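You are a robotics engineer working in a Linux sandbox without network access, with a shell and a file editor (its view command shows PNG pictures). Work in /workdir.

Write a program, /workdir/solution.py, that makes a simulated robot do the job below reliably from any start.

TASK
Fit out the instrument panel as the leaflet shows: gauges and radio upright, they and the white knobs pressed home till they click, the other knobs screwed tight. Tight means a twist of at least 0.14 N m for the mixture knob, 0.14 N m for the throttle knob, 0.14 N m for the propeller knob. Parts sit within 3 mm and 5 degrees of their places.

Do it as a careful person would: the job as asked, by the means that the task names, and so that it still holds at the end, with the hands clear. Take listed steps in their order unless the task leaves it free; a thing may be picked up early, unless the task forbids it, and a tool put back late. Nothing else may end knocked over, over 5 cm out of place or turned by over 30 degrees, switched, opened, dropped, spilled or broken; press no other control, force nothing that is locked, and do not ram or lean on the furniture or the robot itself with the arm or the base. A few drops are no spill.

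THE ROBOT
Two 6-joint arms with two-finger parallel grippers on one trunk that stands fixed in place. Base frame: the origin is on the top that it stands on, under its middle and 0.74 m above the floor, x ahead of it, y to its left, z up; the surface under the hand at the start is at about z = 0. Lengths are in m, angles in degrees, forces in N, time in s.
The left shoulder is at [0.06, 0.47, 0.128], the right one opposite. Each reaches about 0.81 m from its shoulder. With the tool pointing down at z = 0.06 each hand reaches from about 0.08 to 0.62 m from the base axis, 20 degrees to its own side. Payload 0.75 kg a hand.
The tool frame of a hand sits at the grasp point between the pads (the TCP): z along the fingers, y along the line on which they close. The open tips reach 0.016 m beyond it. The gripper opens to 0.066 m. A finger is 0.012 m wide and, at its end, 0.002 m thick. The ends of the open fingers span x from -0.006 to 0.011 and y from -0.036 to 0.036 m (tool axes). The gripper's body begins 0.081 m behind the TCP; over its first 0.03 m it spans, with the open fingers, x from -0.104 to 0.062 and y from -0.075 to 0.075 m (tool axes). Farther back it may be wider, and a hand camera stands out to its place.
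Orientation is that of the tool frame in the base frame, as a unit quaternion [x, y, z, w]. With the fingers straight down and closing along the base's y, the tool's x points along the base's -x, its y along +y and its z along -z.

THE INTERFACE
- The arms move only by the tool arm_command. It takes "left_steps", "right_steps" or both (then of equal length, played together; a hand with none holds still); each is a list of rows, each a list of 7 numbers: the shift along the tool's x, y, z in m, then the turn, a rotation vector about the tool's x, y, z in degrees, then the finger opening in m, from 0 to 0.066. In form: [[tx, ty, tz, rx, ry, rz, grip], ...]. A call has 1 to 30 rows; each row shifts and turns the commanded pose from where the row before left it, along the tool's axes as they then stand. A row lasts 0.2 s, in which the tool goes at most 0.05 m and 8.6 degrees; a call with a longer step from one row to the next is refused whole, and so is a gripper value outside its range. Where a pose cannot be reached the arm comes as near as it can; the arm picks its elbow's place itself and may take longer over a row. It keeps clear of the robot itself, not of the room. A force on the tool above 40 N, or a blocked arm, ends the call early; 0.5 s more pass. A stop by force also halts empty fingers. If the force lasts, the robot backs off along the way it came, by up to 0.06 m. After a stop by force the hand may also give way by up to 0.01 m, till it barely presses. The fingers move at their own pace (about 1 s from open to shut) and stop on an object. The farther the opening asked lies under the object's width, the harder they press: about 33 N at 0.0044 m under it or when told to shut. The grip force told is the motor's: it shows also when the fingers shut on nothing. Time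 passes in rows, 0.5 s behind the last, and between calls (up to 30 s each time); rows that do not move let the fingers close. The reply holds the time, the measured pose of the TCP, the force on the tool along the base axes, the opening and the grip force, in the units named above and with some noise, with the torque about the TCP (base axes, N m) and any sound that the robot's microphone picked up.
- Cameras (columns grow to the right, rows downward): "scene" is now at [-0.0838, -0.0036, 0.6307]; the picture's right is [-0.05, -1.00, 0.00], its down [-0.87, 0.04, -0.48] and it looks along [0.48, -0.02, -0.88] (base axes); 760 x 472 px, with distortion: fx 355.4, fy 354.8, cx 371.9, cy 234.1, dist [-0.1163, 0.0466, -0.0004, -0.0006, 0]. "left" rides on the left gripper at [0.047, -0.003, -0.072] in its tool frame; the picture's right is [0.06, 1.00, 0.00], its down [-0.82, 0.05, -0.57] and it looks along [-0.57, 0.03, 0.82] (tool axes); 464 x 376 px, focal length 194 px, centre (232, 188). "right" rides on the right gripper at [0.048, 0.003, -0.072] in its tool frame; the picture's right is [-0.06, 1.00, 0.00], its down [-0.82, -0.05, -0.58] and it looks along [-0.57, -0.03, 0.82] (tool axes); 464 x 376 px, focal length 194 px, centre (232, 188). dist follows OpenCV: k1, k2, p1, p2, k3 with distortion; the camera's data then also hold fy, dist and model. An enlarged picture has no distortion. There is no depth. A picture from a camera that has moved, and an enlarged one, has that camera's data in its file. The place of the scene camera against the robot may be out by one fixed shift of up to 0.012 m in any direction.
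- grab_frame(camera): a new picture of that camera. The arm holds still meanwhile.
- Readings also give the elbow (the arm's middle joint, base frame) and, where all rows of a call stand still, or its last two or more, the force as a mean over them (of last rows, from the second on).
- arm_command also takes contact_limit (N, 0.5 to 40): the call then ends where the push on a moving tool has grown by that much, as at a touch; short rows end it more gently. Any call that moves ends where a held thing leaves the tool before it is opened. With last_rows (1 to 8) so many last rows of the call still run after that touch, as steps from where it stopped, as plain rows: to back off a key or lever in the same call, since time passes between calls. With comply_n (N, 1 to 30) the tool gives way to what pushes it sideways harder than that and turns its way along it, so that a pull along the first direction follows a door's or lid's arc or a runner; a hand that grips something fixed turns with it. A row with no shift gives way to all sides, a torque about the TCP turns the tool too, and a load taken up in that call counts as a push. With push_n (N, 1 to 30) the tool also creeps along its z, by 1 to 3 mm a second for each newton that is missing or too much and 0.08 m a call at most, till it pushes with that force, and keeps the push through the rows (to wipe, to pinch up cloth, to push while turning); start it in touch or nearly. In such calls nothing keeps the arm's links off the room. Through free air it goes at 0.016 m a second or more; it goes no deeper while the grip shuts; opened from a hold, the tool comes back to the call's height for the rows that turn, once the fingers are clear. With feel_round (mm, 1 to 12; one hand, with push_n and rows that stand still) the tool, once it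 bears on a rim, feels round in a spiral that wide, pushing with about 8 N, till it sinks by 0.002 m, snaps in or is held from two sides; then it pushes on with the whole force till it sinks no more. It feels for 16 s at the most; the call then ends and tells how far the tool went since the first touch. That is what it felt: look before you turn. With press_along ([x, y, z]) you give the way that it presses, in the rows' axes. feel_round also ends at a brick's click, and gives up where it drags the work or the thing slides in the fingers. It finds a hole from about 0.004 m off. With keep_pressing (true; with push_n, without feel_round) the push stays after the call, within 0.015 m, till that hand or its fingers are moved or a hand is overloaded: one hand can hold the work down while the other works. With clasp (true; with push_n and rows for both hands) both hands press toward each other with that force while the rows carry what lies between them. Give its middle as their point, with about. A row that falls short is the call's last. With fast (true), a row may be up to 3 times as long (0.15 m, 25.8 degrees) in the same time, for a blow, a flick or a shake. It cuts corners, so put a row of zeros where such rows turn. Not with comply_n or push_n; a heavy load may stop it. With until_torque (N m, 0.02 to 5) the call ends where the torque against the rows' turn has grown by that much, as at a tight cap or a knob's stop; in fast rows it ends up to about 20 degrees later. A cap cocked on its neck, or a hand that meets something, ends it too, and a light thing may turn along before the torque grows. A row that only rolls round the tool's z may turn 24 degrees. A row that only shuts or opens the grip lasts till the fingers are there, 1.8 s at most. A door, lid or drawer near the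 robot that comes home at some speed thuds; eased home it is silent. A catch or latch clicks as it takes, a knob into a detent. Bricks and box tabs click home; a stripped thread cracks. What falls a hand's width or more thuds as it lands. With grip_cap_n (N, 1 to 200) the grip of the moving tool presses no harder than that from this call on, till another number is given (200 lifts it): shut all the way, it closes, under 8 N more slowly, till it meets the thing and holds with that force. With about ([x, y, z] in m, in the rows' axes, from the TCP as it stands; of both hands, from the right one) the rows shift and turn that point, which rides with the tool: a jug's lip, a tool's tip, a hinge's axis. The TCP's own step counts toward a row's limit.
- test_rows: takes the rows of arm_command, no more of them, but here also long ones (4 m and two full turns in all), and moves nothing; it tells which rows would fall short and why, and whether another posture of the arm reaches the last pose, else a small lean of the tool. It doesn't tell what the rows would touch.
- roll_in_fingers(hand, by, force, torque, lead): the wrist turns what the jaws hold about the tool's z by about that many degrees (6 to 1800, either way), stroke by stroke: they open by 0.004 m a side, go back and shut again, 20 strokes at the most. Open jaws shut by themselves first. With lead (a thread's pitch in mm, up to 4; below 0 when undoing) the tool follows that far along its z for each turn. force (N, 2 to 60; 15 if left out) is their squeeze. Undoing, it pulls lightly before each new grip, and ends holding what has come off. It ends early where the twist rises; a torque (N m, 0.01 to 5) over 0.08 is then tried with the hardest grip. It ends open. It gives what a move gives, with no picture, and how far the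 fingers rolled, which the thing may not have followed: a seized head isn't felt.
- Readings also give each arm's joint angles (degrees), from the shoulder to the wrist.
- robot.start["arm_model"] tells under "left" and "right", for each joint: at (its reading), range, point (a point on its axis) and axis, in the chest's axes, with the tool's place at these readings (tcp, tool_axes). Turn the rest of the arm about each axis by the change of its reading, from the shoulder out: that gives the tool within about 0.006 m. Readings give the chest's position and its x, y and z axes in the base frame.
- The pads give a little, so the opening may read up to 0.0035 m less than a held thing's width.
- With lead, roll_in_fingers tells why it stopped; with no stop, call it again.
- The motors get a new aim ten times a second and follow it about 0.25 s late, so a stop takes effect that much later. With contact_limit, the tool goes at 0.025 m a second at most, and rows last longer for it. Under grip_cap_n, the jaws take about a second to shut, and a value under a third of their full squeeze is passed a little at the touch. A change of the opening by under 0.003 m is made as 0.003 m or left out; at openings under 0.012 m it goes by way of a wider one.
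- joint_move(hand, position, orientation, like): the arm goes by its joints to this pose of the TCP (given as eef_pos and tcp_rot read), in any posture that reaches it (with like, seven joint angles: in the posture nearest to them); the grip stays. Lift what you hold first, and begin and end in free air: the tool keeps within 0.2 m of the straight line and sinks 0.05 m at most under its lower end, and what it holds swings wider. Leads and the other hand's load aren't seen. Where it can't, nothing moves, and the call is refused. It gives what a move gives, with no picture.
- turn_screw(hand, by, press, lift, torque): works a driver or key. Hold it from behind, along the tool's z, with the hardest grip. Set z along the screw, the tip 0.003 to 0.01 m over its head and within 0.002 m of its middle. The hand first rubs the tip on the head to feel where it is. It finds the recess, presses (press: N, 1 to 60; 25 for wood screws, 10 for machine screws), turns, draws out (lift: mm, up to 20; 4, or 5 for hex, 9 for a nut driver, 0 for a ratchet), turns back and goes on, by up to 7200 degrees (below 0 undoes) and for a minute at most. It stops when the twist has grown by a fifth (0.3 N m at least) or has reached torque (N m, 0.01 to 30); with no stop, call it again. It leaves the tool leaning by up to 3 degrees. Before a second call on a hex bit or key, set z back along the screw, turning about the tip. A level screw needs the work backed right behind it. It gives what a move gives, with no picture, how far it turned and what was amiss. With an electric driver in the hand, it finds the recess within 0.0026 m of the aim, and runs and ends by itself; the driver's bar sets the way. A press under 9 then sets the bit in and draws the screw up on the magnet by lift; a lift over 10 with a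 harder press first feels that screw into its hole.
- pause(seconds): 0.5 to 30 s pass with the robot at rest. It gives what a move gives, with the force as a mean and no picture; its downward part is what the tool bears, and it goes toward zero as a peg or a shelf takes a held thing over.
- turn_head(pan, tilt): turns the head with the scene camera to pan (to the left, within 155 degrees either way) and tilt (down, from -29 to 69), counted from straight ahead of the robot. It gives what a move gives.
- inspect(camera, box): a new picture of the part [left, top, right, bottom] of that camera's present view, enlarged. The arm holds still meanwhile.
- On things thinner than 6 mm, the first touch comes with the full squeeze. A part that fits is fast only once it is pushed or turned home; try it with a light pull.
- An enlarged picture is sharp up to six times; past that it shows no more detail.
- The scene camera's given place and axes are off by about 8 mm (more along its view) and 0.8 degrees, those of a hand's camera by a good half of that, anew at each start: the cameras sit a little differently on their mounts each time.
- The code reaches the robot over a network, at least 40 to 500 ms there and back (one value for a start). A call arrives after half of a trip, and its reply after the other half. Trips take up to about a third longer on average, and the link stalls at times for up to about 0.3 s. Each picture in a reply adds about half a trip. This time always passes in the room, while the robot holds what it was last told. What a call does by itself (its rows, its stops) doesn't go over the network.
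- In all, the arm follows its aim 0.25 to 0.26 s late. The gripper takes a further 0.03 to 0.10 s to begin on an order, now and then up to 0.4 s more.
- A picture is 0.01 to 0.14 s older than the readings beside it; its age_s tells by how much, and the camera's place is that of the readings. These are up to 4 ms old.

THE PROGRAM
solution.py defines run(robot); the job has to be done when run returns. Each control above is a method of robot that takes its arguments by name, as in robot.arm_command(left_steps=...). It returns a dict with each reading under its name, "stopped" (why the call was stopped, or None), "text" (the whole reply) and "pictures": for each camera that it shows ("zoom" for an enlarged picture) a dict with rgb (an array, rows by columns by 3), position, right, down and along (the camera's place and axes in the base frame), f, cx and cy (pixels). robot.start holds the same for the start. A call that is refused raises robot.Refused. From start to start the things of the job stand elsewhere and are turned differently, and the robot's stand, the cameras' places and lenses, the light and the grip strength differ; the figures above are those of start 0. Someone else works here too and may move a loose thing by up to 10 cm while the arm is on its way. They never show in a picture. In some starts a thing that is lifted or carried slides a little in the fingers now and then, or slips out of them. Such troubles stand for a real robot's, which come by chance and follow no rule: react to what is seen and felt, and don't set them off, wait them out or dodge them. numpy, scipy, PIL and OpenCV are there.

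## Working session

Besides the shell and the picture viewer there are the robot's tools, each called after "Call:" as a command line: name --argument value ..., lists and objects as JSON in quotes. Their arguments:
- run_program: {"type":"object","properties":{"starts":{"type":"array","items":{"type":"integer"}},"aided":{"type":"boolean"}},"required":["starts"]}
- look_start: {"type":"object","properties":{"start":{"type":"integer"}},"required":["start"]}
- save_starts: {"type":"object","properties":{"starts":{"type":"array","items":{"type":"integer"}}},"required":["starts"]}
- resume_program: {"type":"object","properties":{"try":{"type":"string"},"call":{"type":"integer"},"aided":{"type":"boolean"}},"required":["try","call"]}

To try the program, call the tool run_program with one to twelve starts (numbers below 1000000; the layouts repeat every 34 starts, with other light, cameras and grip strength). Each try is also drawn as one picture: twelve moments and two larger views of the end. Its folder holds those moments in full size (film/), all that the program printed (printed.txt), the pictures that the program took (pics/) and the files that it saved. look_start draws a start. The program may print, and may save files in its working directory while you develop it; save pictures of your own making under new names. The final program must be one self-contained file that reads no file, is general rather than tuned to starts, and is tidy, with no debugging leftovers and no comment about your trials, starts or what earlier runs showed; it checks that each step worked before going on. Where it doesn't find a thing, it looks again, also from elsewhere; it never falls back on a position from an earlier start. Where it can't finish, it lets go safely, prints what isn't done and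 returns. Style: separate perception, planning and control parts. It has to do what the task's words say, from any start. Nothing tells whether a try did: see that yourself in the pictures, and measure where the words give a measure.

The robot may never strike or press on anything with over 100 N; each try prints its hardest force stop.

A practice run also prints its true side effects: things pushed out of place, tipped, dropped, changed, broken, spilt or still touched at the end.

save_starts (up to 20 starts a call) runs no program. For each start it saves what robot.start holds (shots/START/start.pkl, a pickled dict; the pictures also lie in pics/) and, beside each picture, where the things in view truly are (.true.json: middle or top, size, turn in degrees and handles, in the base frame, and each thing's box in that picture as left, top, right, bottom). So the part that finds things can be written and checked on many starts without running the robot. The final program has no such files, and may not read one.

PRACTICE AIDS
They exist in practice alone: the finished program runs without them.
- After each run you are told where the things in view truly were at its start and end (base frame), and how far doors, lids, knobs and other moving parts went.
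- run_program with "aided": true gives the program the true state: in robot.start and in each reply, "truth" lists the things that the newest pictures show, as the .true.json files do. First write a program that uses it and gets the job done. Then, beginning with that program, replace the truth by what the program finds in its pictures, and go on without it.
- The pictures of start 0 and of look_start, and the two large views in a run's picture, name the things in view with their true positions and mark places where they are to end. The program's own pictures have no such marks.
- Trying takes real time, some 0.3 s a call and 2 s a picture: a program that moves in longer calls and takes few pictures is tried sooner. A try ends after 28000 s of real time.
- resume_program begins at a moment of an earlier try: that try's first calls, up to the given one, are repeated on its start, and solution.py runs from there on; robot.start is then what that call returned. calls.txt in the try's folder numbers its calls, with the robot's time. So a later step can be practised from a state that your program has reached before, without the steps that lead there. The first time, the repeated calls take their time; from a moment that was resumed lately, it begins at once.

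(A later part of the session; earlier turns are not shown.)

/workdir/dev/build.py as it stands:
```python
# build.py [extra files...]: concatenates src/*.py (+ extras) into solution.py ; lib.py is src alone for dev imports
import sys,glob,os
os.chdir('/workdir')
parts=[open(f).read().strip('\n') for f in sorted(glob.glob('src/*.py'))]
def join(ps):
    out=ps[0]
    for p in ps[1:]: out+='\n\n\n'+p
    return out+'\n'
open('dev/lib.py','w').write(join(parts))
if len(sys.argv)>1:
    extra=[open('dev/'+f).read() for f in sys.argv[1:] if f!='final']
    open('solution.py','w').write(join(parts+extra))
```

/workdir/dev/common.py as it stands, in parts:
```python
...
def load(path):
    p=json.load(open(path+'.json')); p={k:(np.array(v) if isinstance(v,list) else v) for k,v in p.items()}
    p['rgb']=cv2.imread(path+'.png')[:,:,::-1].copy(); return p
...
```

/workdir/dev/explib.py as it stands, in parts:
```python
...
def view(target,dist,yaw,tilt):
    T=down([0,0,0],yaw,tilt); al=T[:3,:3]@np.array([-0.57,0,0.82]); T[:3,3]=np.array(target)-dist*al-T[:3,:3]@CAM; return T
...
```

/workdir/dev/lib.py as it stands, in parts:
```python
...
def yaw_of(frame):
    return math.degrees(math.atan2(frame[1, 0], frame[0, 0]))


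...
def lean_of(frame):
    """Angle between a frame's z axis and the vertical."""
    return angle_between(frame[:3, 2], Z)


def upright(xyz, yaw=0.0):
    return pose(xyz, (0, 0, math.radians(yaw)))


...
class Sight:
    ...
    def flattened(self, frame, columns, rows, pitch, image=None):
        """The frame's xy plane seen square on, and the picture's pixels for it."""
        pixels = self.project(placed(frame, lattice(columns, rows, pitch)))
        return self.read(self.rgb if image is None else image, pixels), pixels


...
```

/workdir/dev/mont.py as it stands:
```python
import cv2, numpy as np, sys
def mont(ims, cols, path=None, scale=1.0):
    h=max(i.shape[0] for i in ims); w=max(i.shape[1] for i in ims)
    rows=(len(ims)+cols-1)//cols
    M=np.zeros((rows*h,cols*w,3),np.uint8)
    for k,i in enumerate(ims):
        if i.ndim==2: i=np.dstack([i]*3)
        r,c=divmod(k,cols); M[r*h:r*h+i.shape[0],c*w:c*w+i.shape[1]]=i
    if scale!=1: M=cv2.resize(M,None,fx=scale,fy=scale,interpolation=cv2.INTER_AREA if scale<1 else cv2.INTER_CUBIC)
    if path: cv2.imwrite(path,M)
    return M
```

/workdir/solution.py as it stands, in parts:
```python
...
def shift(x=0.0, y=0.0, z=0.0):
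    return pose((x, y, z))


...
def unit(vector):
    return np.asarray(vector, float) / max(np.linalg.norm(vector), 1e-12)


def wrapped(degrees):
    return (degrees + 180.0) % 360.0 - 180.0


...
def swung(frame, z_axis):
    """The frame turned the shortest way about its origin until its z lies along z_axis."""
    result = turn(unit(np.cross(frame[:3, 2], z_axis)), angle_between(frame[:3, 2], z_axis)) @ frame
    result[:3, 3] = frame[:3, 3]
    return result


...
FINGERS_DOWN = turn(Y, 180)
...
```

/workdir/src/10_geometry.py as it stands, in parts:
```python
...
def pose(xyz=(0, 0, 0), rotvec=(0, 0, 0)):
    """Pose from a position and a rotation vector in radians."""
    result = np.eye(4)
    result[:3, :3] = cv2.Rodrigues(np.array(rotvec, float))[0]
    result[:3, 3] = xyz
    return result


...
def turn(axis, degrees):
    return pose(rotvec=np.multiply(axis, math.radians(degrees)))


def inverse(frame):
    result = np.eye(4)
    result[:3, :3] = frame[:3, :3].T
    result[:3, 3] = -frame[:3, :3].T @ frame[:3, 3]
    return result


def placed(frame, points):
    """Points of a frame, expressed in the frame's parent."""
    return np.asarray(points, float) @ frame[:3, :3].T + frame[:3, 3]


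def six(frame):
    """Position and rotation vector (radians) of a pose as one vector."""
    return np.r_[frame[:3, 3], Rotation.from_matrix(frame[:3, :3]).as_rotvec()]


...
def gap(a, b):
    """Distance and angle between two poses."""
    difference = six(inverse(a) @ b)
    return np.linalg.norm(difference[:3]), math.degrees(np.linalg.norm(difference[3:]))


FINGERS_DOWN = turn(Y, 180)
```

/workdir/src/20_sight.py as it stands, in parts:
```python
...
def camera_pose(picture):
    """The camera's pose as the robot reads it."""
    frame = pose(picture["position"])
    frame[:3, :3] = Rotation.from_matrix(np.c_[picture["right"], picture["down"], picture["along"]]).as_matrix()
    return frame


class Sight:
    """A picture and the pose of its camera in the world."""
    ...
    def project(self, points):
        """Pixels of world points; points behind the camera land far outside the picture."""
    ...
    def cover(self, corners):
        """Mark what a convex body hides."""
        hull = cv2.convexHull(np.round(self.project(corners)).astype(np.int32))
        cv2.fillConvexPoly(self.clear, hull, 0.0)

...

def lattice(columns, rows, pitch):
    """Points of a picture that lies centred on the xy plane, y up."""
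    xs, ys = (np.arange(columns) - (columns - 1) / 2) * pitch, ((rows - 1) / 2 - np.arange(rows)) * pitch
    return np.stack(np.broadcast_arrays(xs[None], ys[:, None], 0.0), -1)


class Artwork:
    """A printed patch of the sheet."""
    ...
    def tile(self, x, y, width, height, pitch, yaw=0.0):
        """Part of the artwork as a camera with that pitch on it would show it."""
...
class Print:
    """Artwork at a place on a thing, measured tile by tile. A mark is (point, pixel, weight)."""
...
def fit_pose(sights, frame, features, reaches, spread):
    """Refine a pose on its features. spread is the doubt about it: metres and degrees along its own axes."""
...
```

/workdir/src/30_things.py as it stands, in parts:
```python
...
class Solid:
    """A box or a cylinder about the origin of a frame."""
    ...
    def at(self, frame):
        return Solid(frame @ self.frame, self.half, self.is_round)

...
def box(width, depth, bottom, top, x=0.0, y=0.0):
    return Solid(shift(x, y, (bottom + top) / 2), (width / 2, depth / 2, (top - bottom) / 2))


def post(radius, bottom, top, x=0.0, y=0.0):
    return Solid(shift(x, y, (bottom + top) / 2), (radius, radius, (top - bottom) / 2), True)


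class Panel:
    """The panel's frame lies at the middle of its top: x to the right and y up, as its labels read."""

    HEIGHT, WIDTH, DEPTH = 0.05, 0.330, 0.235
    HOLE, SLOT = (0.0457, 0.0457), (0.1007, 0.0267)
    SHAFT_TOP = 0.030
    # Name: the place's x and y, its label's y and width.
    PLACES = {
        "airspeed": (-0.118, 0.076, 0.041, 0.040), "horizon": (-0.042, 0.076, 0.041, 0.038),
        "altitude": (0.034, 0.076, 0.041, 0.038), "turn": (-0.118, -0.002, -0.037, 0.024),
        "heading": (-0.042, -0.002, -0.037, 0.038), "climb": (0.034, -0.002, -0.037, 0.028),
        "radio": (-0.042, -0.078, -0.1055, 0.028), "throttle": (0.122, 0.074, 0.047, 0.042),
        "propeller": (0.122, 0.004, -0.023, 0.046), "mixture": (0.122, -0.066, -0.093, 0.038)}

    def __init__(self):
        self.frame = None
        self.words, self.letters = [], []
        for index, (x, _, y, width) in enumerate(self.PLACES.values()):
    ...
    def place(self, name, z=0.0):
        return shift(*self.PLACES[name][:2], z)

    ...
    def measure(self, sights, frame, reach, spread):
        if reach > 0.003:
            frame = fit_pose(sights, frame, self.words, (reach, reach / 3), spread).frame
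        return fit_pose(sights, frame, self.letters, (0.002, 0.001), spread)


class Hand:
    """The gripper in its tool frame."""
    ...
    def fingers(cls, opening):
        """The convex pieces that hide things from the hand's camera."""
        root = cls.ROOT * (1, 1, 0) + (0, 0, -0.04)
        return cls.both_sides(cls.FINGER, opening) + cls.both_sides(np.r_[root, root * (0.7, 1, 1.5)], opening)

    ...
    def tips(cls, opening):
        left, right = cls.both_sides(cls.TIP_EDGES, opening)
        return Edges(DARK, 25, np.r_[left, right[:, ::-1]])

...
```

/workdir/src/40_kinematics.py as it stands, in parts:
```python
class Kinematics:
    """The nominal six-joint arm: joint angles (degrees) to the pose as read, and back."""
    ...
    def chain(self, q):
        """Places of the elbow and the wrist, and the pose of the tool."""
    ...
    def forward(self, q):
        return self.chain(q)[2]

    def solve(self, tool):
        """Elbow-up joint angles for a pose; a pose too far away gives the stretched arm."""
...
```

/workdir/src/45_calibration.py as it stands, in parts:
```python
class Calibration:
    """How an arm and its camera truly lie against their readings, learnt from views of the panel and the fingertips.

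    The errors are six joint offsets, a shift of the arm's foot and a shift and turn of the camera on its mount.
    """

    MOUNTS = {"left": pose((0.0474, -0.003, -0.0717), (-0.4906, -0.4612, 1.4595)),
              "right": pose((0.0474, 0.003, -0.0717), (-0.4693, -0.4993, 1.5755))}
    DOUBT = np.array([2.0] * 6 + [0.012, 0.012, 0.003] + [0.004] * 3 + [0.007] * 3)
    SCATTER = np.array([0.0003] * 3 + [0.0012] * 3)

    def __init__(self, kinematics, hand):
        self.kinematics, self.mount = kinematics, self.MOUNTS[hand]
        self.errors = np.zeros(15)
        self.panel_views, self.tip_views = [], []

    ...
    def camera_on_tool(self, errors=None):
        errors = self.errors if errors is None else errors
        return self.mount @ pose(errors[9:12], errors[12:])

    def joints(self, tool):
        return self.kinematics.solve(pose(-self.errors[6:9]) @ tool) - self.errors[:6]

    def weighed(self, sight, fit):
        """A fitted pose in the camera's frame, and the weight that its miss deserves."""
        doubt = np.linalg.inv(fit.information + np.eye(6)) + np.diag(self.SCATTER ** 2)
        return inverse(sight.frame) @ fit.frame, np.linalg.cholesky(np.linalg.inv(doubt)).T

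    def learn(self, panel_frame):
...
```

```bash
cd /workdir; sed -i 's/pose((0.0474, -0.003, -0.0717), (-0.4906, -0.4612, 1.4595))/pose((0.0475, -0.0029, -0.0717), (-0.4903, -0.4609, 1.4595))/; s/pose((0.0474, 0.003, -0.0717), (-0.4693, -0.4993, 1.5755))/pose((0.0475, 0.0029, -0.0717), (-0.4691, -0.4980, 1.5745))/' src/45_calibration.py
python3 - <<'E'
s=open('/workdir/src/40_kinematics.py').read()
s='''# ======================================================================================
# Planning: kinematics, clearance, paths and grasps
# ======================================================================================

'''+s.rstrip()+'''

    def ease(self, q):
        """Degrees that a posture keeps from the joints' ends and from a stretched elbow or wrist."""
        ends = np.minimum(q - self.limits[:, 0], self.limits[:, 1] - q).min() - 3
        return min(ends, q[2] - self.crank - 13, q[4] - 15, 100 - abs(q[3]), 120 - abs(q[0]))

    def torques(self, q, force):
        """Joint torques (N m) that make the tool exert a force."""
        here = self.forward(q)[:3, 3]
        return np.array([(self.forward(q + 0.01 * axis)[:3, 3] - here) @ force for axis in np.eye(6)]) / math.radians(0.01)
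'''
open('/workdir/src/40_kinematics.py','w').write(s)
E
cat > src/60_arm.py <<'E'
# ======================================================================================
# Control: one soft arm
# ======================================================================================

class Trouble(Exception):
    """A step did not go as planned."""


class Arm:
    """Moves one arm in world poses. Friction makes each joint trail its aim, so the aim leads by as much."""

    STIFFNESS = np.radians([43, 265, 227, 10.4, 37, 10.4])

    def __init__(self, robot, hand):
        self.robot, self.hand = robot, hand
        self.kinematics = Kinematics(robot.start, hand)
        self.calibration = Calibration(self.kinematics, hand)
        self.heard = []
        self.note(robot.start)
        mounted = self.kinematics.forward(self.q) @ self.calibration.mount
        self.picture_shift = pose(mounted[:3, 3] - robot.start["pictures"][hand]["position"])
        self.aim = None
        self.grip = Hand.OPEN
        self.way = np.ones(6)
        self.learnt_lead = np.zeros((2, 6))

    def note(self, reply):
        read = pose(reply[self.hand + "_eef_pos"], Rotation.from_quat(reply[self.hand + "_tcp_rot"]).as_rotvec())
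        self.q = self.kinematics.solve(read)
        self.opening = reply[self.hand + "_grip_width"]
        self.force = np.array(reply[self.hand + "_wrist_force"])
        self.text = reply.get("text", "")
        self.stopped = reply.get("stopped")

    @property
    def tool(self):
        return self.calibration.tool(self.q)

    def look(self, at=None):
        """A picture from the hand's camera; with points to look at, enlarged to them."""
        if at is None:
            picture = self.robot.grab_frame(camera=self.hand)["pictures"][self.hand]
        else:
            whole = Sight(self.robot.start["pictures"][self.hand], self.tool @ self.calibration.camera_on_tool())
            picture = enlarged(self.robot, self.hand, whole, at)
        self.q = self.kinematics.solve(self.picture_shift @ camera_pose(picture) @ inverse(self.calibration.mount))
        tool = self.tool
        return Sight(picture, tool @ self.calibration.camera_on_tool(),
                     [placed(tool, piece) for piece in Hand.fingers(self.opening)])

    def lead(self, q, way):
        """Degrees by which the aim must lead each joint while it moves the given way."""
        reach = np.linalg.norm((self.kinematics.chain(q)[1] - self.kinematics.shoulder)[:2])
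        rising = np.array([0.2, 0.85 - 2.2 * reach, 0.2, 0.15, 0.3, 0.2]) + self.learnt_lead[0]
        falling = np.array([-0.2, 0.15 - 5.6 * reach, -0.7, -0.15, -0.4, -0.25]) + self.learnt_lead[1]
        return np.where(way > 0, rising, falling)

    def reset_aim(self):
        """Make the robot's aim known again, in free air."""
        self.aim = self.q + (self.lead(self.q, np.ones(6)) + self.lead(self.q, -np.ones(6))) / 2
        aim = self.kinematics.forward(self.aim)
        self.note(self.robot.joint_move(hand=self.hand, position=aim[:3, 3].tolist(),
                                        orientation=Rotation.from_matrix(aim[:3, :3]).as_quat().tolist()))

    def send(self, aims, **options):
        """Run through joint aims, a row each. False if the robot stopped early."""
        rows, before = [], self.kinematics.forward(self.aim)
        for start, end in zip([self.aim, *aims], aims):
            distance, angle = gap(self.kinematics.forward(start), self.kinematics.forward(end))
            for q in np.linspace(start, end, 2 + int(max(distance / 0.046, angle / 8.2)))[1:]:
                after = self.kinematics.forward(q)
                step = six(inverse(before) @ after)
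                rows.append([*step[:3].tolist(), *np.degrees(step[3:]).tolist(), self.grip])
                before = after
        self.aim = aims[-1]
        for first in range(0, len(rows), 30):
            self.note(self.robot.arm_command(**{self.hand + "_steps": rows[first:first + 30]}, **options))
            if self.stopped:
                self.aim = self.q.copy()
                return False
        return True

    def follow(self, path, **options):
        """Move through joint postures, a row each."""
        aims = []
        for before, q in zip([self.q, *path], path):
            self.way = np.where(np.abs(q - before) > 0.05, np.sign(q - before), self.way)
            aims.append(q + self.lead(q, self.way))
        moved = self.way * (path[-1] - self.q) > 1.0
        if not self.send(aims, **options):
            return False
        surprise = np.clip(self.aim - self.q - self.lead(self.q, self.way), -0.5, 0.5) * moved
        self.learnt_lead[(self.way < 0).astype(int), np.arange(6)] += 0.3 * surprise
        return True

    def glide(self, goal, step=0.02, **options):
        """Move the tool along a straight line."""
        return self.follow([self.calibration.joints(frame) for frame in between(self.tool, goal, step)], **options)

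    def nudge(self, goal):
        """Correct the joints that are off by a little."""
        miss = self.calibration.joints(goal) - self.q
        off = np.abs(miss) > (0.05, 0.05, 0.06, 0.12, 0.1, 0.2)
        way = np.where(off, np.sign(miss), self.way)
        lead, wanted = self.aim - self.q, self.lead(self.q, way)
        lead = np.where(way * (wanted - lead) > 0, wanted, lead)
        self.way = way
        return self.send([np.where(off, self.q + miss + lead, self.aim)])

    def settle(self, goal, tolerance=0.001, tries=5):
        for _ in range(tries):
            distance, angle = gap(self.tool, goal)
            if distance < tolerance and angle < 500 * tolerance:
                break
            self.nudge(goal)
        return gap(self.tool, goal)[0]

    def set_grip(self, opening, **options):
        self.grip = float(opening)
        self.note(self.robot.arm_command(**{self.hand + "_steps": [[0.0] * 6 + [self.grip]] * 2}, **options))
E
cat >> src/10_geometry.py <<'E'


def between(start, end, step):
    """Poses on the straight way from start to end, at most step metres and 300 step degrees apart."""
    distance, angle = gap(start, end)
    change = six(inverse(start) @ end)
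    count = 1 + int(max(distance, angle / 300) / step)
    return [start @ pose(change[:3] * k / count, change[3:] * k / count) for k in range(1, count + 1)]
E
python3 - <<'E'
s=open('/workdir/src/10_geometry.py').read()
s=s.replace("\n\nFINGERS_DOWN = turn(Y, 180)","")
s=s.rstrip()+"\n\n\nFINGERS_DOWN = turn(Y, 180)\n"
s=s.replace("\n\n\n\n","\n\n\n")
open('/workdir/src/10_geometry.py','w').write(s)
s=open('/workdir/src/20_sight.py').read()
s=s.replace("def lattice(",'''def enlarged(robot, camera, whole, points):
    """An enlarged picture of world points, given the camera's whole view."""
    pixels = whole.project(points)
    low = np.clip(pixels.min(0), 0, whole.size - 40)
    high = np.clip(pixels.max(0), low + 40, whole.size)
    return robot.inspect(camera=camera, box=[int(value) for value in (*low, *high)])["pictures"]["zoom"]


def lattice(''')
open('/workdir/src/20_sight.py','w').write(s)
E
tail -20 src/10_geometry.py
```

```text
    result = turn(unit(np.cross(frame[:3, 2], z_axis)), angle_between(frame[:3, 2], z_axis)) @ frame
    result[:3, 3] = frame[:3, 3]
    return result


def gap(a, b):
    """Distance and angle between two poses."""
    difference = six(inverse(a) @ b)
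    return np.linalg.norm(difference[:3]), math.degrees(np.linalg.norm(difference[3:]))


def between(start, end, step):
    """Poses on the straight way from start to end, at most step metres and 300 step degrees apart."""
    distance, angle = gap(start, end)
    change = six(inverse(start) @ end)
    count = 1 + int(max(distance, angle / 300) / step)
    return [start @ pose(change[:3] * k / count, change[3:] * k / count) for k in range(1, count + 1)]


FINGERS_DOWN = turn(Y, 180)
```

```bash
cd /workdir; cat > src/35_finding.py <<'E'
# ======================================================================================
# Perception: finding things in a picture
# ======================================================================================

def best_match(sight, centre, extent, pitch, patterns, image=None):
    """Where on a level plane one of several patterns fits best: (score, key, position)."""
    columns, rows = (round(length / pitch) for length in extent)
    flat, _ = sight.flattened(pose(centre), columns, rows, pitch, image)
    results = []
    for key, pattern in patterns.items():
        scores = cv2.matchTemplate(flat, pattern, cv2.TM_CCOEFF_NORMED)
        _, score, _, (column, row) = cv2.minMaxLoc(scores)
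        results.append((score, key, centre + lattice(*scores.shape[::-1], pitch)[row, column]))
    return max(results, key=lambda result: result[0])


def find_panel(sight):
    """The panel's rough pose, by its grey plate and its dark openings."""
    pitch, patterns = 0.003, {}
    for yaw in range(-135, -44, 3):
        x, y, _ = np.moveaxis(placed(turn(Z, -yaw), lattice(96, 124, pitch)), -1, 0)
        pattern = np.where((abs(x) < Panel.WIDTH / 2) & (abs(y) < Panel.DEPTH / 2), 0.45, 0.8)
        for name, (middle_x, middle_y, *_) in list(Panel.PLACES.items())[:7]:
            width, depth = Panel.SLOT if name == "radio" else Panel.HOLE
            pattern[(abs(x - middle_x) < width / 2) & (abs(y - middle_y) < depth / 2)] = 0.0
        patterns[yaw] = cv2.GaussianBlur(pattern.astype(np.float32), (0, 0), 1)
    shade = np.log(sight.rgb[..., 0] + 10)
    _, yaw, position = best_match(sight, np.array([0.3, 0, Panel.HEIGHT]), (0.56, 1.0), pitch, patterns, shade)
    return upright(position, yaw)
E
cd dev; python3 build.py; cat > t_panel.py <<'E'
from common import load,pickle,mont
from lib import *
np.set_printoptions(precision=4,suppress=True,linewidth=180)
import time
out={}
for n in range(34):
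    s=pickle.load(open(f'../shots/{n}/start.pkl','rb')); p=s['pictures']['scene']; S=Sight(p,camera_pose(p)); t=time.time()
    F=find_panel(S); P=Panel(); f=P.measure([S],F,0.012,[.01,.01,.01,1,1,3])
    out[n]=f.frame
    print(n,F[:2,3],yaw_of(F).__round__(1),f.frame[:3,3],round(yaw_of(f.frame),1),round(lean_of(f.frame),1),f.agreeing,f.in_view,round(time.time()-t,2))
pickle.dump(out,open('panels.pkl','wb'))
E
python3 t_panel.py
```

```text
0 [ 0.3075 -0.0495] -90.0 [ 0.3079 -0.0508  0.0548] -89.6 0.5 30 30 0.17
1 [ 0.2865 -0.1485] -90.0 [ 0.2813 -0.1472  0.063 ] -89.9 0.2 30 30 0.18
2 [0.2865 0.1635] -90.0 [0.2753 0.1548 0.0734] -89.6 0.3 30 30 0.18
3 [ 0.2775 -0.1605] -90.0 [ 0.2739 -0.161   0.0561] -91.0 0.6 30 30 0.15
4 [0.2955 0.0405] -90.0 [0.2959 0.0405 0.0535] -89.7 0.4 30 30 0.16
5 [0.2835 0.0555] -90.0 [0.2839 0.0557 0.0516] -89.9 0.2 30 30 0.16
6 [0.2835 0.0105] -93.0 [0.2937 0.0096 0.0407] -90.2 0.9 30 30 0.16
7 [ 0.2895 -0.0645] -90.0 [ 0.2897 -0.0641  0.0541] -90.1 0.8 29 30 0.15
8 [ 0.2925 -0.0525] -90.0 [ 0.2878 -0.0536  0.0597] -90.3 0.7 30 30 0.15
9 [ 0.2715 -0.0555] -90.0 [ 0.2704 -0.0552  0.0578] -89.6 0.7 30 30 0.17
10 [ 0.2925 -0.0015] -90.0 [ 0.2881 -0.0016  0.0603] -90.1 0.2 30 30 0.17
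11 [0.2955 0.0615] -90.0 [0.289  0.0586 0.0643] -89.5 0.4 30 30 0.16
12 [0.3075 0.0615] -87.0 [0.2825 0.0578 0.077 ] -89.8 0.7 30 30 0.14
13 [0.2925 0.0375] -90.0 [0.2988 0.0378 0.0466] -89.7 1.0 30 30 0.14
14 [0.3135 0.0675] -90.0 [0.3075 0.0643 0.0604] -89.7 0.7 30 30 0.14
15 [0.2985 0.0555] -90.0 [0.2954 0.0562 0.0551] -89.7 0.9 30 30 0.14
16 [0.2865 0.0495] -90.0 [0.2965 0.0515 0.0414] -89.8 0.2 30 30 0.14
17 [0.3015 0.1395] -90.0 [0.3015 0.1397 0.0537] -90.0 0.5 30 30 0.16
18 [ 0.2895 -0.1335] -90.0 [ 0.2912 -0.1351  0.0514] -89.3 0.5 30 30 0.14
19 [ 0.2895 -0.1545] -93.0 [ 0.2893 -0.1558  0.0583] -91.3 0.6 30 30 0.13
20 [ 0.3015 -0.1695] -90.0 [ 0.288  -0.1658  0.0739] -90.3 0.8 30 30 0.13
21 [ 0.2475 -0.0555] -90.0 [ 0.2484 -0.0552  0.0536] -90.1 0.5 30 30 0.15
22 [0.2925 0.1605] -90.0 [0.2886 0.1589 0.0617] -90.2 0.2 30 30 0.15
23 [0.2895 0.0375] -93.0 [0.2943 0.0351 0.0543] -89.9 0.7 30 30 0.14
24 [0.3015 0.0675] -90.0 [0.2943 0.0661 0.0635] -90.4 1.0 30 30 0.14
25 [ 0.2865 -0.0495] -90.0 [ 0.2768 -0.0498  0.0657] -90.1 0.4 29 30 0.15
26 [ 0.3045 -0.0465] -90.0 [ 0.3019 -0.0464  0.0597] -89.2 0.3 28 28 0.16
27 [ 0.2895 -0.1425] -90.0 [ 0.2957 -0.1421  0.0452] -89.6 0.6 30 30 0.14
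28 [0.2865 0.0495] -90.0 [0.2757 0.0489 0.0676] -90.1 0.6 30 30 0.14
29 [0.2505 0.0045] -90.0 [0.2384 0.0025 0.0737] -89.8 0.3 30 30 0.14
30 [ 0.2865 -0.0495] -93.0 [ 0.3049 -0.0536  0.0324] -89.9 0.2 30 30 0.13
31 [ 0.2835 -0.1545] -90.0 [ 0.2804 -0.1544  0.0588] -89.5 0.8 30 30 0.13
32 [ 0.3015 -0.0465] -90.0 [ 0.3061 -0.0478  0.0455] -90.1 0.7 30 30 0.15
33 [0.2925 0.0615] -90.0 [0.284  0.0605 0.0678] -89.6 0.0 30 30 0.16
```

```bash
cd /workdir; cat >> src/30_things.py <<'E'


def pinch(point, yaw, tilt):
    """The tool's pose with the middle of its fingertips at a point, turned and then tipped about its closing line."""
    return upright(point, yaw) @ FINGERS_DOWN @ turn(Y, tilt) @ shift(-0.003, 0, -Hand.TIP)


class Part:
    """A loose part. Its frame lies at the middle of its face, with z out of the face."""

    def __init__(self, name, height, width, shape, features):
        self.name, self.height, self.width, self.shape, self.features = name, height, width, shape, features
        self.frame = None
        self.fitted = False

    def solids(self, frame=None):
        return [solid.at(self.frame if frame is None else frame) for solid in self.shape]

    def corners(self, frame=None, margin=0.0):
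        return np.concatenate([solid.corners(margin) for solid in self.solids(frame)])

    def measure(self, sights, frame, reach, spread):
        reaches = [r for r in (reach, reach / 3) if r > 0.001] + [0.001, 0.001]
        return fit_pose(sights, frame, self.features, reaches, spread)


class Gauge(Part):
    HEIGHTS = {"airspeed": 0.033, "horizon": 0.045, "altitude": 0.039, "turn": 0.036, "heading": 0.042, "climb": 0.030}
    BEZEL = 0.010

    def __init__(self, name):
        height = self.HEIGHTS[name]
        self.dial = Artwork(144 * list(self.HEIGHTS).index(name), 0, 144, 144)
        steps = (-0.0162, -0.0054, 0.0054, 0.0162)
        tiles = [(x, y, 0.016, 0.016) for x in steps for y in steps if math.hypot(x, y) < 0.02]
        super().__init__(name, height, 0.054, [box(0.054, 0.054, -self.BEZEL, 0), box(0.045, 0.045, -height, 0)],
                         [Print(self.dial, (0, 0, 0), tiles)])

    def search(self, sight, centre, extent):
        patterns = {yaw: self.dial.tile(0, 0, 0.042, 0.042, 0.0015, yaw) for yaw in range(0, 360, 10)}
        score, yaw, position = best_match(sight, np.r_[centre, self.height], np.add(extent, 0.042), 0.0015, patterns)
        return [(score, upright(position, yaw))]
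E
cat > src/50_planning.py <<'E'
class Bench:
    """What stands on the table, as far as it is known."""

    def __init__(self, shoulders):
        self.panel = Panel()
        self.leaflet = None
        self.parts = []
        mast = Solid(turn(Y, -11) @ shift(z=0.3), (0.034, 0.034, 0.3), True)
        self.robot = [post(0.052, 0, 0.075), mast]
        for x, y, _ in shoulders:
            self.robot += [post(0.11, 0, 0.012, x, y), post(0.075, 0, 0.16, x, y), box(0.14, 0.1, 0, 0.08, x - 0.13, y)]

    def solids(self, without=()):
        solids = self.robot + self.panel.solids()
        if self.leaflet is not None:
            solids.append(Solid(self.leaflet @ turn(Y, 18) @ shift(0.05, 0, 0.135), (0.05, 0.215, 0.15)))
        for part in self.parts:
            if part.frame is not None and part not in without:
                solids += part.solids()
        return solids


def clearance(arm, postures, opening, solids, load=np.zeros((0, 3))):
    """The least room that the gripper, its load and the forearm keep from the solids."""
    skin = Hand.skin(opening)
    bulk = np.r_[np.clip(-0.1 * skin[:, 2], 0, 0.008), np.zeros(len(load)), [0.045] * 3, [0.035] * 3]
    clouds = []
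    for q in postures:
        tool, (elbow, wrist, _) = arm.calibration.tool(q), arm.kinematics.chain(q)
        clouds.append(np.r_[placed(tool, np.r_[skin, load, [(0, 0, -0.15), (0, 0, -0.2)]]),
                            [wrist + (elbow - wrist) * t for t in (0.2, 0.4, 0.6, 0.8)]])
    clouds = np.array(clouds)
    low, high = clouds.min((0, 1)) - 0.08, clouds.max((0, 1)) + 0.08
    room = min(0.03, (clouds[..., 2] - 3 * bulk)[:, bulk > 0].min())
    for solid in solids:
        if solid.distance(np.clip(solid.frame[:3, 3], low, high)) < max(solid.half):
            room = min(room, (solid.distance(clouds) - bulk).min())
    return room


def raised(arm, q, height):
    """The posture with the tool lifted to at least that height, drawn in as far as the reach demands."""
    tool = arm.kinematics.forward(q)
    if tool[2, 3] >= height:
        return q
    tool[2, 3] = height
    reach = tool[:3, 3] - arm.kinematics.tool * tool[:3, 2] - arm.kinematics.shoulder
    room = math.sqrt(max((0.985 * (arm.kinematics.upper + arm.kinematics.fore)) ** 2 - reach[2] ** 2, 0.01))
    tool[:2, 3] -= reach[:2] * max(0.0, 1 - room / np.linalg.norm(reach[:2]))
    lifted = arm.kinematics.solve(tool)
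    lifted[5] = q[5] + wrapped(lifted[5] - q[5])
    return lifted


def joint_line(arm, start, end):
    """Postures from start to end, a row apart."""
    knots = [arm.kinematics.forward(q) for q in np.linspace(start, end, 5)]
    distance, angle = np.sum([gap(a, b) for a, b in zip(knots, knots[1:])], 0)
    return list(np.linspace(start, end, 2 + int(max(distance / 0.036, angle / 7.4)))[1:])


def route(arm, goal, opening, solids, load):
    """Postures that lead to the goal: straight if that is free, else over the top. Also gives their clearance."""
    at_ends = clearance(arm, [arm.q, goal], opening, solids, load)
    best = (-1.0, None)
    for height in (0.0, 0.16, 0.22, 0.3):
        stops = [arm.q, raised(arm, arm.q, height), raised(arm, goal, height), goal]
        path = [q for a, b in zip(stops, stops[1:]) if np.abs(a - b).max() > 1e-6 for q in joint_line(arm, a, b)]
        path = path or [goal]
        dense = [q for a, b in zip([arm.q, *path], path) for q in ((a + b) / 2, b)]
        room = clearance(arm, dense, opening, solids, load)
        if room > best[0]:
            best = (room, path)
        if room >= min(0.025, at_ends - 0.001):
            break
    return best
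E
cat > src/65_head.py <<'E'
class Head:
    """The scene camera, whose pose is put right by the panel's known height and size."""

    def __init__(self, robot):
        self.robot = robot
        self.error = np.eye(4)
        self.whole = None

    def sight(self, picture):
        return Sight(picture, camera_pose(picture) @ self.error)

    def face(self, pan, tilt=58):
        self.robot.turn_head(pan=pan, tilt=tilt)
        self.whole = self.sight(self.robot.grab_frame(camera="scene")["pictures"]["scene"])
        return self.whole

    def look(self, at):
        return self.sight(enlarged(self.robot, "scene", self.whole, at))

    def level_by(self, panel_frame):
        """Correct the camera so that the panel, as it was seen, lies level at its height; gives that pose."""
        camera = self.whole.frame
        seen = inverse(camera) @ panel_frame
        true_panel = swung(panel_frame, Z)
        true_camera = true_panel @ inverse(seen)
        true_panel[:2, 3] += camera[:2, 3] - true_camera[:2, 3]
        true_panel[2, 3] = Panel.HEIGHT
        self.whole.frame = true_panel @ inverse(seen)
        self.error = self.error @ inverse(camera) @ self.whole.frame
        return true_panel
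E
cat > dev/log.py <<'E'
import pickle, time, traceback
np.set_printoptions(precision=4,suppress=True,linewidth=170)
class Log:
    def __init__(s,robot):
        s.r=robot; s.items=[('start',{},s.strip(robot.start))]; s.Refused=robot.Refused; s.start=robot.start; s.truth={}; s.keep(robot.start); s.sights=[]
    def keep(s,r):
        for t in r.get('truth',[]) or []: s.truth[t['name']]=t
    def strip(s,r):
        d=dict(r); d['pictures']={c:{k:v for k,v in p.items() if k!='rgb'} for c,p in r.get('pictures',{}).items()}
        return d
    def __getattr__(s,name):
        f=getattr(s.r,name)
        def g(**kw):
            t=time.time()
            r=f(**kw); d=s.strip(r); d['real']=time.time()-t
            s.items.append((name,kw,d)); s.keep(r)
            return r
        return g
    def save(s):
        pickle.dump(s.items,open('log.pkl','wb')); pickle.dump(SIGHTS,open('sights.pkl','wb')); pickle.dump(MOVES,open('moves.pkl','wb'))
SIGHTS=[]; MOVES=[]; LOG=[]
def n_(): return len(LOG[0].items)-1
_look=Arm.look
def look(self,*a,**k):
    s=_look(self,*a,**k); SIGHTS.append(dict(call=n_(),hand=self.hand,frame=s.frame,tool=self.tool,q=self.q,opening=self.opening)); return s
Arm.look=look
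_send=Arm.send
def send(self,aims,**o):
    q0,a0=self.q.copy(),self.aim.copy(); r=_send(self,aims,**o)
    MOVES.append(dict(call=n_(),hand=self.hand,q0=q0,a0=a0,aim=aims[-1],q=self.q,way=self.way.copy(),ok=r,opt=o,force=self.force,n=len(aims))); return r
Arm.send=send
def mm(T): v=six(T); return np.r_[v[:3]*1000,np.degrees(v[3:])].round(2)
def extra(text): return [l for l in text.split('\n') if not l.startswith(('left_','right_','chest','head pan','time:'))]
E
cat > dev/exp6.py <<'E'
def run(robot):
    R=Log(robot); LOG.append(R)
    try: main(R)
    finally: R.save()
def travel(arm,bench,goal,without=(),load=np.zeros((0,3))):
    q=arm.calibration.joints(goal); room,path=route(arm,q,arm.opening,bench.solids(without),load)
    ok=arm.follow(path); print('  travel',n_(),len(path),round(room,4),ok,mm(inverse(goal)@arm.tool),arm.stopped or '')
def park(arm,bench):
    s=1 if arm.hand=='left' else -1
    travel(arm,bench,shift(0.27,0.5*s,0.3)@FINGERS_DOWN)
def view_pose(arm,target,dist,yaw,tilt):
    T=turn(Z,yaw)@FINGERS_DOWN@turn(Y,tilt); cam=T@arm.calibration.mount; d=unit(cam[:3,2]-0.3*cam[:3,1])
    T[:3,3]=np.array(target)-dist*d-cam[:3,3]; return T
def calibrate(arm,bench):
    P=bench.panel; K=arm.kinematics; cal=arm.calibration; side=np.sign(K.shoulder[1])
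    for i,(twist,tilt) in enumerate(((0,0),(0,25),(90,-20),(90,15),(-90,20),(-90,-20),(150,0))):
        for y in np.arange(0,0.2,0.02):
            target=P.frame[:3,3]+(0,side*y,0); az=math.degrees(math.atan2(*(target-K.shoulder)[1::-1]))
            T=view_pose(arm,target,0.19,az+twist,tilt); q=cal.joints(T)
            if K.ease(q)>3 and clearance(arm,[q],arm.opening,bench.solids())>0.02: break
        else: print('no view',twist,tilt); continue
        travel(arm,bench,T); s=arm.look()
        f=P.measure([s],P.frame,0.03 if i==0 else 0.015,[.012,.012,.008,2,2,2]); t=fit_pose([s],arm.tool,[Hand.tips(arm.opening)],(0.008,0.003,0.001),[.005]*3+[1]*3)
        print('view',twist,tilt,y,f.agreeing,f.in_view,mm(inverse(P.frame)@f.frame),'tips',t.agreeing,t.in_view,mm(inverse(arm.tool)@t.frame))
        if f.agreeing>=8:
            cal.panel_views.append((arm.q,*cal.weighed(s,f))); cal.learn(P.frame)
        TIPS.append((inverse(s.frame)@t.frame))
    print('errors',cal.errors[:6].round(2),(cal.errors[6:12]*1000).round(2),np.degrees(cal.errors[12:]).round(2))
    for q,seen,w in cal.panel_views: print('   res',mm(inverse(P.frame)@cal.tool(q)@cal.camera_on_tool()@seen))
    for t in TIPS: print('   tip',(placed(cal.camera_on_tool()@t,(0.003,0,0.016))*1000).round(2))
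    TIPS.clear()
TIPS=[]
def setup(R):
    arms={h:Arm(R,h) for h in('left','right')}; bench=Bench([a.kinematics.shoulder for a in arms.values()]); head=Head(R); P=bench.panel
    s=head.sight(R.start['pictures']['scene']); P.frame=find_panel(s)
    lf=R.truth['leaflet']; bench.leaflet=upright((*lf['centre'][:2],0),lf['yaw']+90)@shift(-0.096)
    for a in arms.values(): a.reset_aim(); park(a,bench)
    s=head.face(0); f=P.measure([s],P.frame,0.015,[.01,.01,.015,1,1,3]); z=head.look(P.solids()[0].corners())
    f=P.measure([z],f.frame,0.002,[.01,.01,.015,1,1,3]); P.frame=head.level_by(f.frame); print('panel',mm(P.frame),f.agreeing,mm(head.error))
    for n in Gauge.HEIGHTS:
        g=Gauge(n); t=R.truth[n+' gauge']; g.frame=upright((*t['centre'][:2],g.height),t['yaw']); bench.parts.append(g)
    return arms,bench,head
def say(tag,arm,goal=None): print(tag,n_(),'' if goal is None else mm(inverse(goal)@arm.tool),'F',arm.force,'w',arm.opening,extra(arm.text))
def main(R):
    arms,bench,head=setup(R); P=bench.panel; arm=arms['left']; calibrate(arm,bench)
    for name in ('airspeed','turn','horizon'):
        g=[p for p in bench.parts if p.name==name][0]; home=P.frame@P.place(name,g.BEZEL); best=None
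        for k in range(4):
            for tilt in (0,-12,12,-24,24):
                G=pinch((0,0,-0.007),90*k,tilt); qs=[arm.calibration.joints(shift(z=h)@F@G) for F,hs in((g.frame,(0,0.06)),(home,(0,g.height+0.012))) for h in hs]
                e=min(arm.kinematics.ease(q) for q in qs); c=min(clearance(arm,qs[:2],0.066,bench.solids([g])),0.008)
                sc=min(e,15)+c*2000-abs(tilt)*0.3-100*(e<0)-100*(c<0.002)
                if best is None or sc>best[0]: best=(sc,G,k,tilt,e,c)
        print(name,best[0],best[2:]); G=best[1]
        if best[0]<-50: continue
        travel(arm,bench,shift(z=0.06)@g.frame@G); s=arm.look()
        sc,F=g.search(s,g.frame[:2,3],(0.1,0.1))[0]; f=g.measure([s],F,0.003,[.003,.003,.003,1,1,6]); print('seen',round(sc,2),f.agreeing,f.in_view,mm(inverse(g.frame)@f.frame)); g.frame=f.frame
        arm.glide(shift(z=0.02)@g.frame@G); say('over',arm,shift(z=0.02)@g.frame@G); s=arm.look()
        f=g.measure([s],g.frame,0.003,[.003,.003,.003,1,1,2]); print('seen',f.agreeing,f.in_view,mm(inverse(g.frame)@f.frame)); g.frame=f.frame
        arm.glide(g.frame@G,0.01); say('down',arm,g.frame@G); arm.settle(g.frame@G,0.001,3); say('settled',arm,g.frame@G)
        arm.set_grip(0.0); say('shut',arm,g.frame@G); s=arm.look(); f=g.measure([s],g.frame,0.003,[.003,.003,.003,2,2,2]); print('held',f.agreeing,f.in_view,mm(inverse(G)@inverse(f.frame)@arm.tool))
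        H=inverse(arm.tool)@f.frame
        arm.glide(shift(z=0.06)@g.frame@G); say('lifted',arm,shift(z=0.06)@g.frame@G)
        above=shift(z=g.height-g.BEZEL+0.02)@home
        travel(arm,bench,above@inverse(H),[g],g.corners(H))
        if name=='airspeed': head.face(10,55); head.look(g.corners(arm.tool@H,0.02))
        Pl=P.frame
        for h,n in ((0.004,4),):
          for it in range(n):
            s=arm.look(); f=g.measure([s],arm.tool@H,0.002,[.002,.002,.002,2,2,2]); H0=H; H=inverse(arm.tool)@f.frame
            for sol in g.solids(f.frame): s.cover(sol.corners())
            pf=P.measure([s],P.frame,0.002,[.001,.001,.001,.15,.15,.15]); Pl=pf.frame; home=Pl@P.place(name,g.BEZEL); want=shift(z=g.height-g.BEZEL+h)@home
            print(' align',f.agreeing,f.in_view,'slip',mm(inverse(H0)@H),'panel',pf.agreeing,pf.in_view,mm(inverse(P.frame)@Pl),'miss',mm(inverse(want)@f.frame))
            if it==0: arm.glide(want@inverse(H),0.01)
            elif it<n-1: arm.nudge(want@inverse(H))
        for d in (0.008,0.016,g.height-g.BEZEL+0.002):
            goal=shift(z=-d)@want@inverse(H); arm.glide(goal,0.004); say('in',arm,goal)
            s=arm.look(); f=g.measure([s],arm.tool@H,0.003,[.003,.003,.003,2,2,2]); m=mm(inverse(home)@f.frame); print('   at',m,'slip',mm(inverse(H)@inverse(arm.tool)@f.frame))
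            if m[2]>(g.height-g.BEZEL+h-d)*1000+5: break
        here=arm.q.copy()
        for F in (5,10,15,20,25,30):
            arm.send([here+arm.lead(here,arm.way)+arm.kinematics.torques(here,-F*Z)/arm.STIFFNESS]); say('press %d'%F,arm,home@inverse(H))
            if arm.stopped or 'click' in arm.text: break
        s=arm.look(); f=g.measure([s],arm.tool@H,0.003,[.003,.003,.003,2,2,2]); print('   at',mm(inverse(home)@f.frame),'slip',mm(inverse(H)@inverse(arm.tool)@f.frame))
        arm.send([arm.q+arm.lead(arm.q,arm.way)*0.5]); arm.set_grip(0.066); say('open',arm); arm.glide(shift(z=0.05)@arm.tool); arm.reset_aim(); g.frame=home
        s=arm.look(); f=g.measure([s],home,0.008,[.003,.003,.008,2,2,2]); pf=P.measure([s],P.frame,0.002,[.001,.001,.001,.15,.15,.15]); print('   end',mm(inverse(pf.frame@P.place(name))@f.frame))
    park(arm,bench); arm=arms['right']; calibrate(arm,bench)
    for n in ('mixture knob','propeller knob','throttle knob','radio knob'):
        t=R.truth[n]; c=np.array(t['centre']); az=math.degrees(math.atan2(*(c-arm.kinematics.shoulder)[1::-1]))
        for tilt in (-30,0,25):
            T=view_pose(arm,c,0.15,az,tilt); q=arm.calibration.joints(T)
            if arm.kinematics.ease(q)<0 or clearance(arm,[q],0.066,bench.solids())<0.008 or T[2,3]<0.045: continue
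            travel(arm,bench,T); arm.look(box(0.05,0.05,-.02,.02).at(pose(c)).corners()); print(n,tilt,n_())
    c=placed(P.frame,(0.122,0.004,0.015))
    for yaw in (0,90):
        travel(arm,bench,view_pose(arm,c,0.16,yaw,25)); s=arm.look(); arm.look(box(0.03,0.03,-.02,.02).at(pose(c)).corners())
    park(arm,bench)
E
cd dev; python3 build.py log.py exp6.py; python3 -c "import ast;ast.parse(open('../solution.py').read())"
```

```text
(no output)
```

Call:
run_program --starts '[0]' --aided true

```text
start 0: the program crashed; ended at 49 s after 27 calls; force stops 0; side effects: none; picture: runs/009_start0/film.png
truly, at the start (base frame, m): airspeed gauge middle [0.383, 0.33, 0.017], turned 105.0 degrees; horizon gauge middle [0.166, 0.201, 0.023], turned 134.0 degrees; altitude gauge middle [0.496, 0.338, 0.02], turned -138.0 degrees; turn gauge middle [0.454, -0.014, 0.018], turned 75.0 degrees; heading gauge middle [0.114, 0.301, 0.021], turned 45.0 degrees; climb gauge middle [0.399, 0.232, 0.015], turned 34.0 degrees; radio module middle [0.331, -0.331, 0.016], turned 145.0 degrees; radio knob middle [0.108, -0.123, 0.007], turned -165.0 degrees; radio knob middle [0.439, -0.18, 0.007], turned -163.0 degrees; mixture knob middle [0.083, 0.027, 0.01], turned 112.0 degrees; throttle knob middle [0.272, -0.465, 0.01], turned 157.0 degrees; propeller knob middle [0.183, -0.279, 0.01], turned -37.0 degrees; leaflet middle [0.625, -0.008, 0.133], turned -83.0 degrees
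truly, at the end (base frame, m): airspeed gauge middle [0.405, 0.415, 0.017], turned 103.0 degrees; horizon gauge middle [0.166, 0.201, 0.023], turned 134.0 degrees; altitude gauge middle [0.496, 0.338, 0.02], turned -138.0 degrees; turn gauge middle [0.454, -0.014, 0.018], turned 75.0 degrees; heading gauge middle [0.114, 0.301, 0.021], turned 45.0 degrees; climb gauge middle [0.399, 0.232, 0.015], turned 34.0 degrees; radio module middle [0.331, -0.331, 0.016], turned 145.0 degrees; radio knob middle [0.108, -0.123, 0.007], turned -165.0 degrees; mixture knob middle [0.083, 0.027, 0.01], turned 112.0 degrees; throttle knob middle [0.272, -0.465, 0.01], turned 157.0 degrees; propeller knob middle [0.183, -0.279, 0.01], turned -37.0 degrees; magnifying glass middle [0.69, 0.48, 0.009], turned -78.0 degrees; leaflet middle [0.625, -0.008, 0.133], turned -83.0 degrees
0.01  0.02  0.  ]
   res [-0.42  0.04 -0.34  0.1   0.06 -0.02]
   res [-0.1  -0.1   0.12  0.05 -0.03 -0.  ]
   res [ 0.02  0.01  0.12  0.17 -0.   -0.  ]
   tip [ 3.33  3.2  15.47]
   tip [ 3.67  2.28 15.59]
   tip [ 5.26  2.42 16.55]
   tip [ 3.17  0.55 16.15]
   tip [ 3.05  0.54 15.73]
   tip [ 3.08  0.1  15.77]
   tip [ 2.99 -0.02 16.04]
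airspeed 31.0 (0, 0, np.float64(33.14303334035178), 0.008)
  travel 23 11 0.03 True [ 0.16 -1.31 -0.61  0.02 -0.15  0.32] 
seen 0.34 0 11 [ 42.24 -30.73   0.     0.     0.    75.  ]
over 25 [ -3.79  10.03 -11.13  -0.14  -0.27  23.98] F [ 1.3 -1.6  7.1] w 0.066 ['left hand out of reach, approached as far as the arm can: row 10 (row 10: joint 6 at its end (1 is at the shoulder); short by 0.003 m and 6.0 degrees)', "left joints allow a turn about the tool's z of: [350.0, 0.0]"]
seen 0 12 [0. 0. 0. 0. 0. 0.]
Traceback (most recent call last):
  File "solution.py", line 1087, in run
    try: main(R)
         ~~~~^^^
  File "solution.py", line 1144, in main
    arm.glide(g.frame@G,0.01); say('down',arm,g.frame@G); arm.settle(g.frame@G,0.001,3); say('settled',arm,g.frame@G)
    ~~~~~~~~~^^^^^^^^^^^^^^^^
  File "solution.py", line 824, in glide
    return self.follow([self.calibration.joints(frame) for frame in between(self.tool, goal, step)], **options)
           ~~~~~~~~~~~^^^^^^^^^^^^^^^^^^^^^^^^^^^^^^^^^^^^^^^^^^^^^^^^^^^^^^^^^^^^^^^^^^^^^^^^^^^^^^^^^^^^^^^^^
  File "solution.py", line 816, in follow
    if not self.send(aims, **options):
           ~~~~~~~~~^^^^^^^^^^^^^^^^^
  File "solution.py", line 1077, in send
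    q0,a0=self.q.copy(),self.aim.copy(); r=_send(self,aims,**o)
                                           ~~~~~^^^^^^^^^^^^^^^
  File "solution.py", line 803, in send
    self.note(self.robot.arm_command(**{self.hand + "_steps": rows[first:first + 30]}, **options))
              ~~~~~~~~~~~~~~~~~~~~~~^^^^^^^^^^^^^^^^^^^^^^^^^^^^^^^^^^^^^^^^^^^^^^^^^^^^^^^^^^^^^
  File "solution.py", line 1063, in g
    r=f(**kw); d=s.strip(r); d['real']=time.time()-t
Refused: row 1 steps farther than a row can; nothing moved
```

```bash
cd /workdir; head -40 runs/009_start0/printed.txt | cut -c1-200; cd dev; python3 -c "
from common import *
fs=sorted(glob.glob('../runs/009_start0/pics/*left.png'))[1:]
mont([cv2.imread(f) for f in fs],5,'../tmp/m.png',0.7)"
```

```text
  travel 2 11 0.03 True [-0.1  -2.1  -0.8   0.34  0.23  0.23] 
  travel 4 11 0.03 True [-0.3   1.   -0.4  -0.23 -0.   -0.11] 
panel [304.   -47.23  50.     0.    -0.   -89.63] 30 [ 0.    1.2   1.93 -0.45 -0.26  0.16]
  travel 8 18 0.03 True [ 0.15  0.89  1.2   0.22  0.13 -0.11] 
view 0 0 0.02 17 17 [  4.89 -16.97   1.16  -0.97  -0.6    1.53] tips 0 0 [0. 0. 0. 0. 0. 0.]
  travel 10 4 0.03 True [-0.94  1.64  0.1   0.12 -0.53 -0.27] 
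view 0 25 0.18 11 11 [-0.12 -0.56  0.96  0.09 -0.02  0.12] tips 0 0 [0. 0. 0. 0. 0. 0.]
  travel 12 13 0.03 True [ 0.71 -0.32  0.51  0.14  0.19  0.41] 
view 90 -20 0.04 21 21 [-3.18  4.35  0.27  0.24  0.66 -0.05] tips 0 0 [0. 0. 0. 0. 0. 0.]
  travel 14 5 0.03 True [-1.62  0.87 -0.78 -0.15 -0.75 -0.04] 
view 90 15 0.02 23 23 [-0.17  0.38  0.14  0.08 -0.14 -0.01] tips 0 0 [0. 0. 0. 0. 0. 0.]
  travel 16 25 0.03 True [-0.68 -0.25 -0.85 -0.05 -0.19 -0.03] 
view -90 20 0.04 26 26 [-1.36 -0.04 -0.18  0.23  0.14 -0.  ] tips 0 0 [0. 0. 0. 0. 0. 0.]
  travel 18 6 0.03 True [ 2.16 -0.37  1.02  0.23 -0.   -0.02] 
view -90 -20 0.02 26 26 [-0.37 -0.17  0.04  0.15 -0.05 -0.01] tips 0 0 [0. 0. 0. 0. 0. 0.]
  travel 21 33 0.03 True [-0.12 -0.29  0.36  0.19  0.03 -0.03] 
view 150 0 0.04 20 20 [ 0.02  0.04  0.13  0.2   0.01 -0.  ] tips 0 0 [0. 0. 0. 0. 0. 0.]
errors [ 0.04  0.04 -0.27 -0.95 -0.1  -1.57] [10.24  1.27 -2.11  2.78  0.83 -0.41] [0.38 0.23 0.21]
   res [0.48 0.19 0.04 0.1  0.   0.03]
   res [0.08 0.31 0.24 0.28 0.08 0.04]
   res [-0.29 -0.21 -0.5   0.03  0.07 -0.02]
   res [ 0.17 -0.32  0.31  0.01  0.02  0.  ]
   res [-0.42  0.04 -0.34  0.1   0.06 -0.02]
   res [-0.1  -0.1   0.12  0.05 -0.03 -0.  ]
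   res [ 0.02  0.01  0.12  0.17 -0.   -0.  ]
   tip [ 3.33  3.2  15.47]
   tip [ 3.67  2.28 15.59]
   tip [ 5.26  2.42 16.55]
   tip [ 3.17  0.55 16.15]
   tip [ 3.05  0.54 15.73]
   tip [ 3.08  0.1  15.77]
   tip [ 2.99 -0.02 16.04]
airspeed 31.0 (0, 0, np.float64(33.14303334035178), 0.008)
  travel 23 11 0.03 True [ 0.16 -1.31 -0.61  0.02 -0.15  0.32] 
seen 0.34 0 11 [ 42.24 -30.73   0.     0.     0.    75.  ]
over 25 [ -3.79  10.03 -11.13  -0.14  -0.27  23.98] F [ 1.3 -1.6  7.1] w 0.066 ['left hand out of reach, approached as far as the arm can: row 10 (row 10: joint 6 at its end (1 is at the shoulder); sh
seen 0 12 [0. 0. 0. 0. 0. 0.]
Traceback (most recent call last):
```

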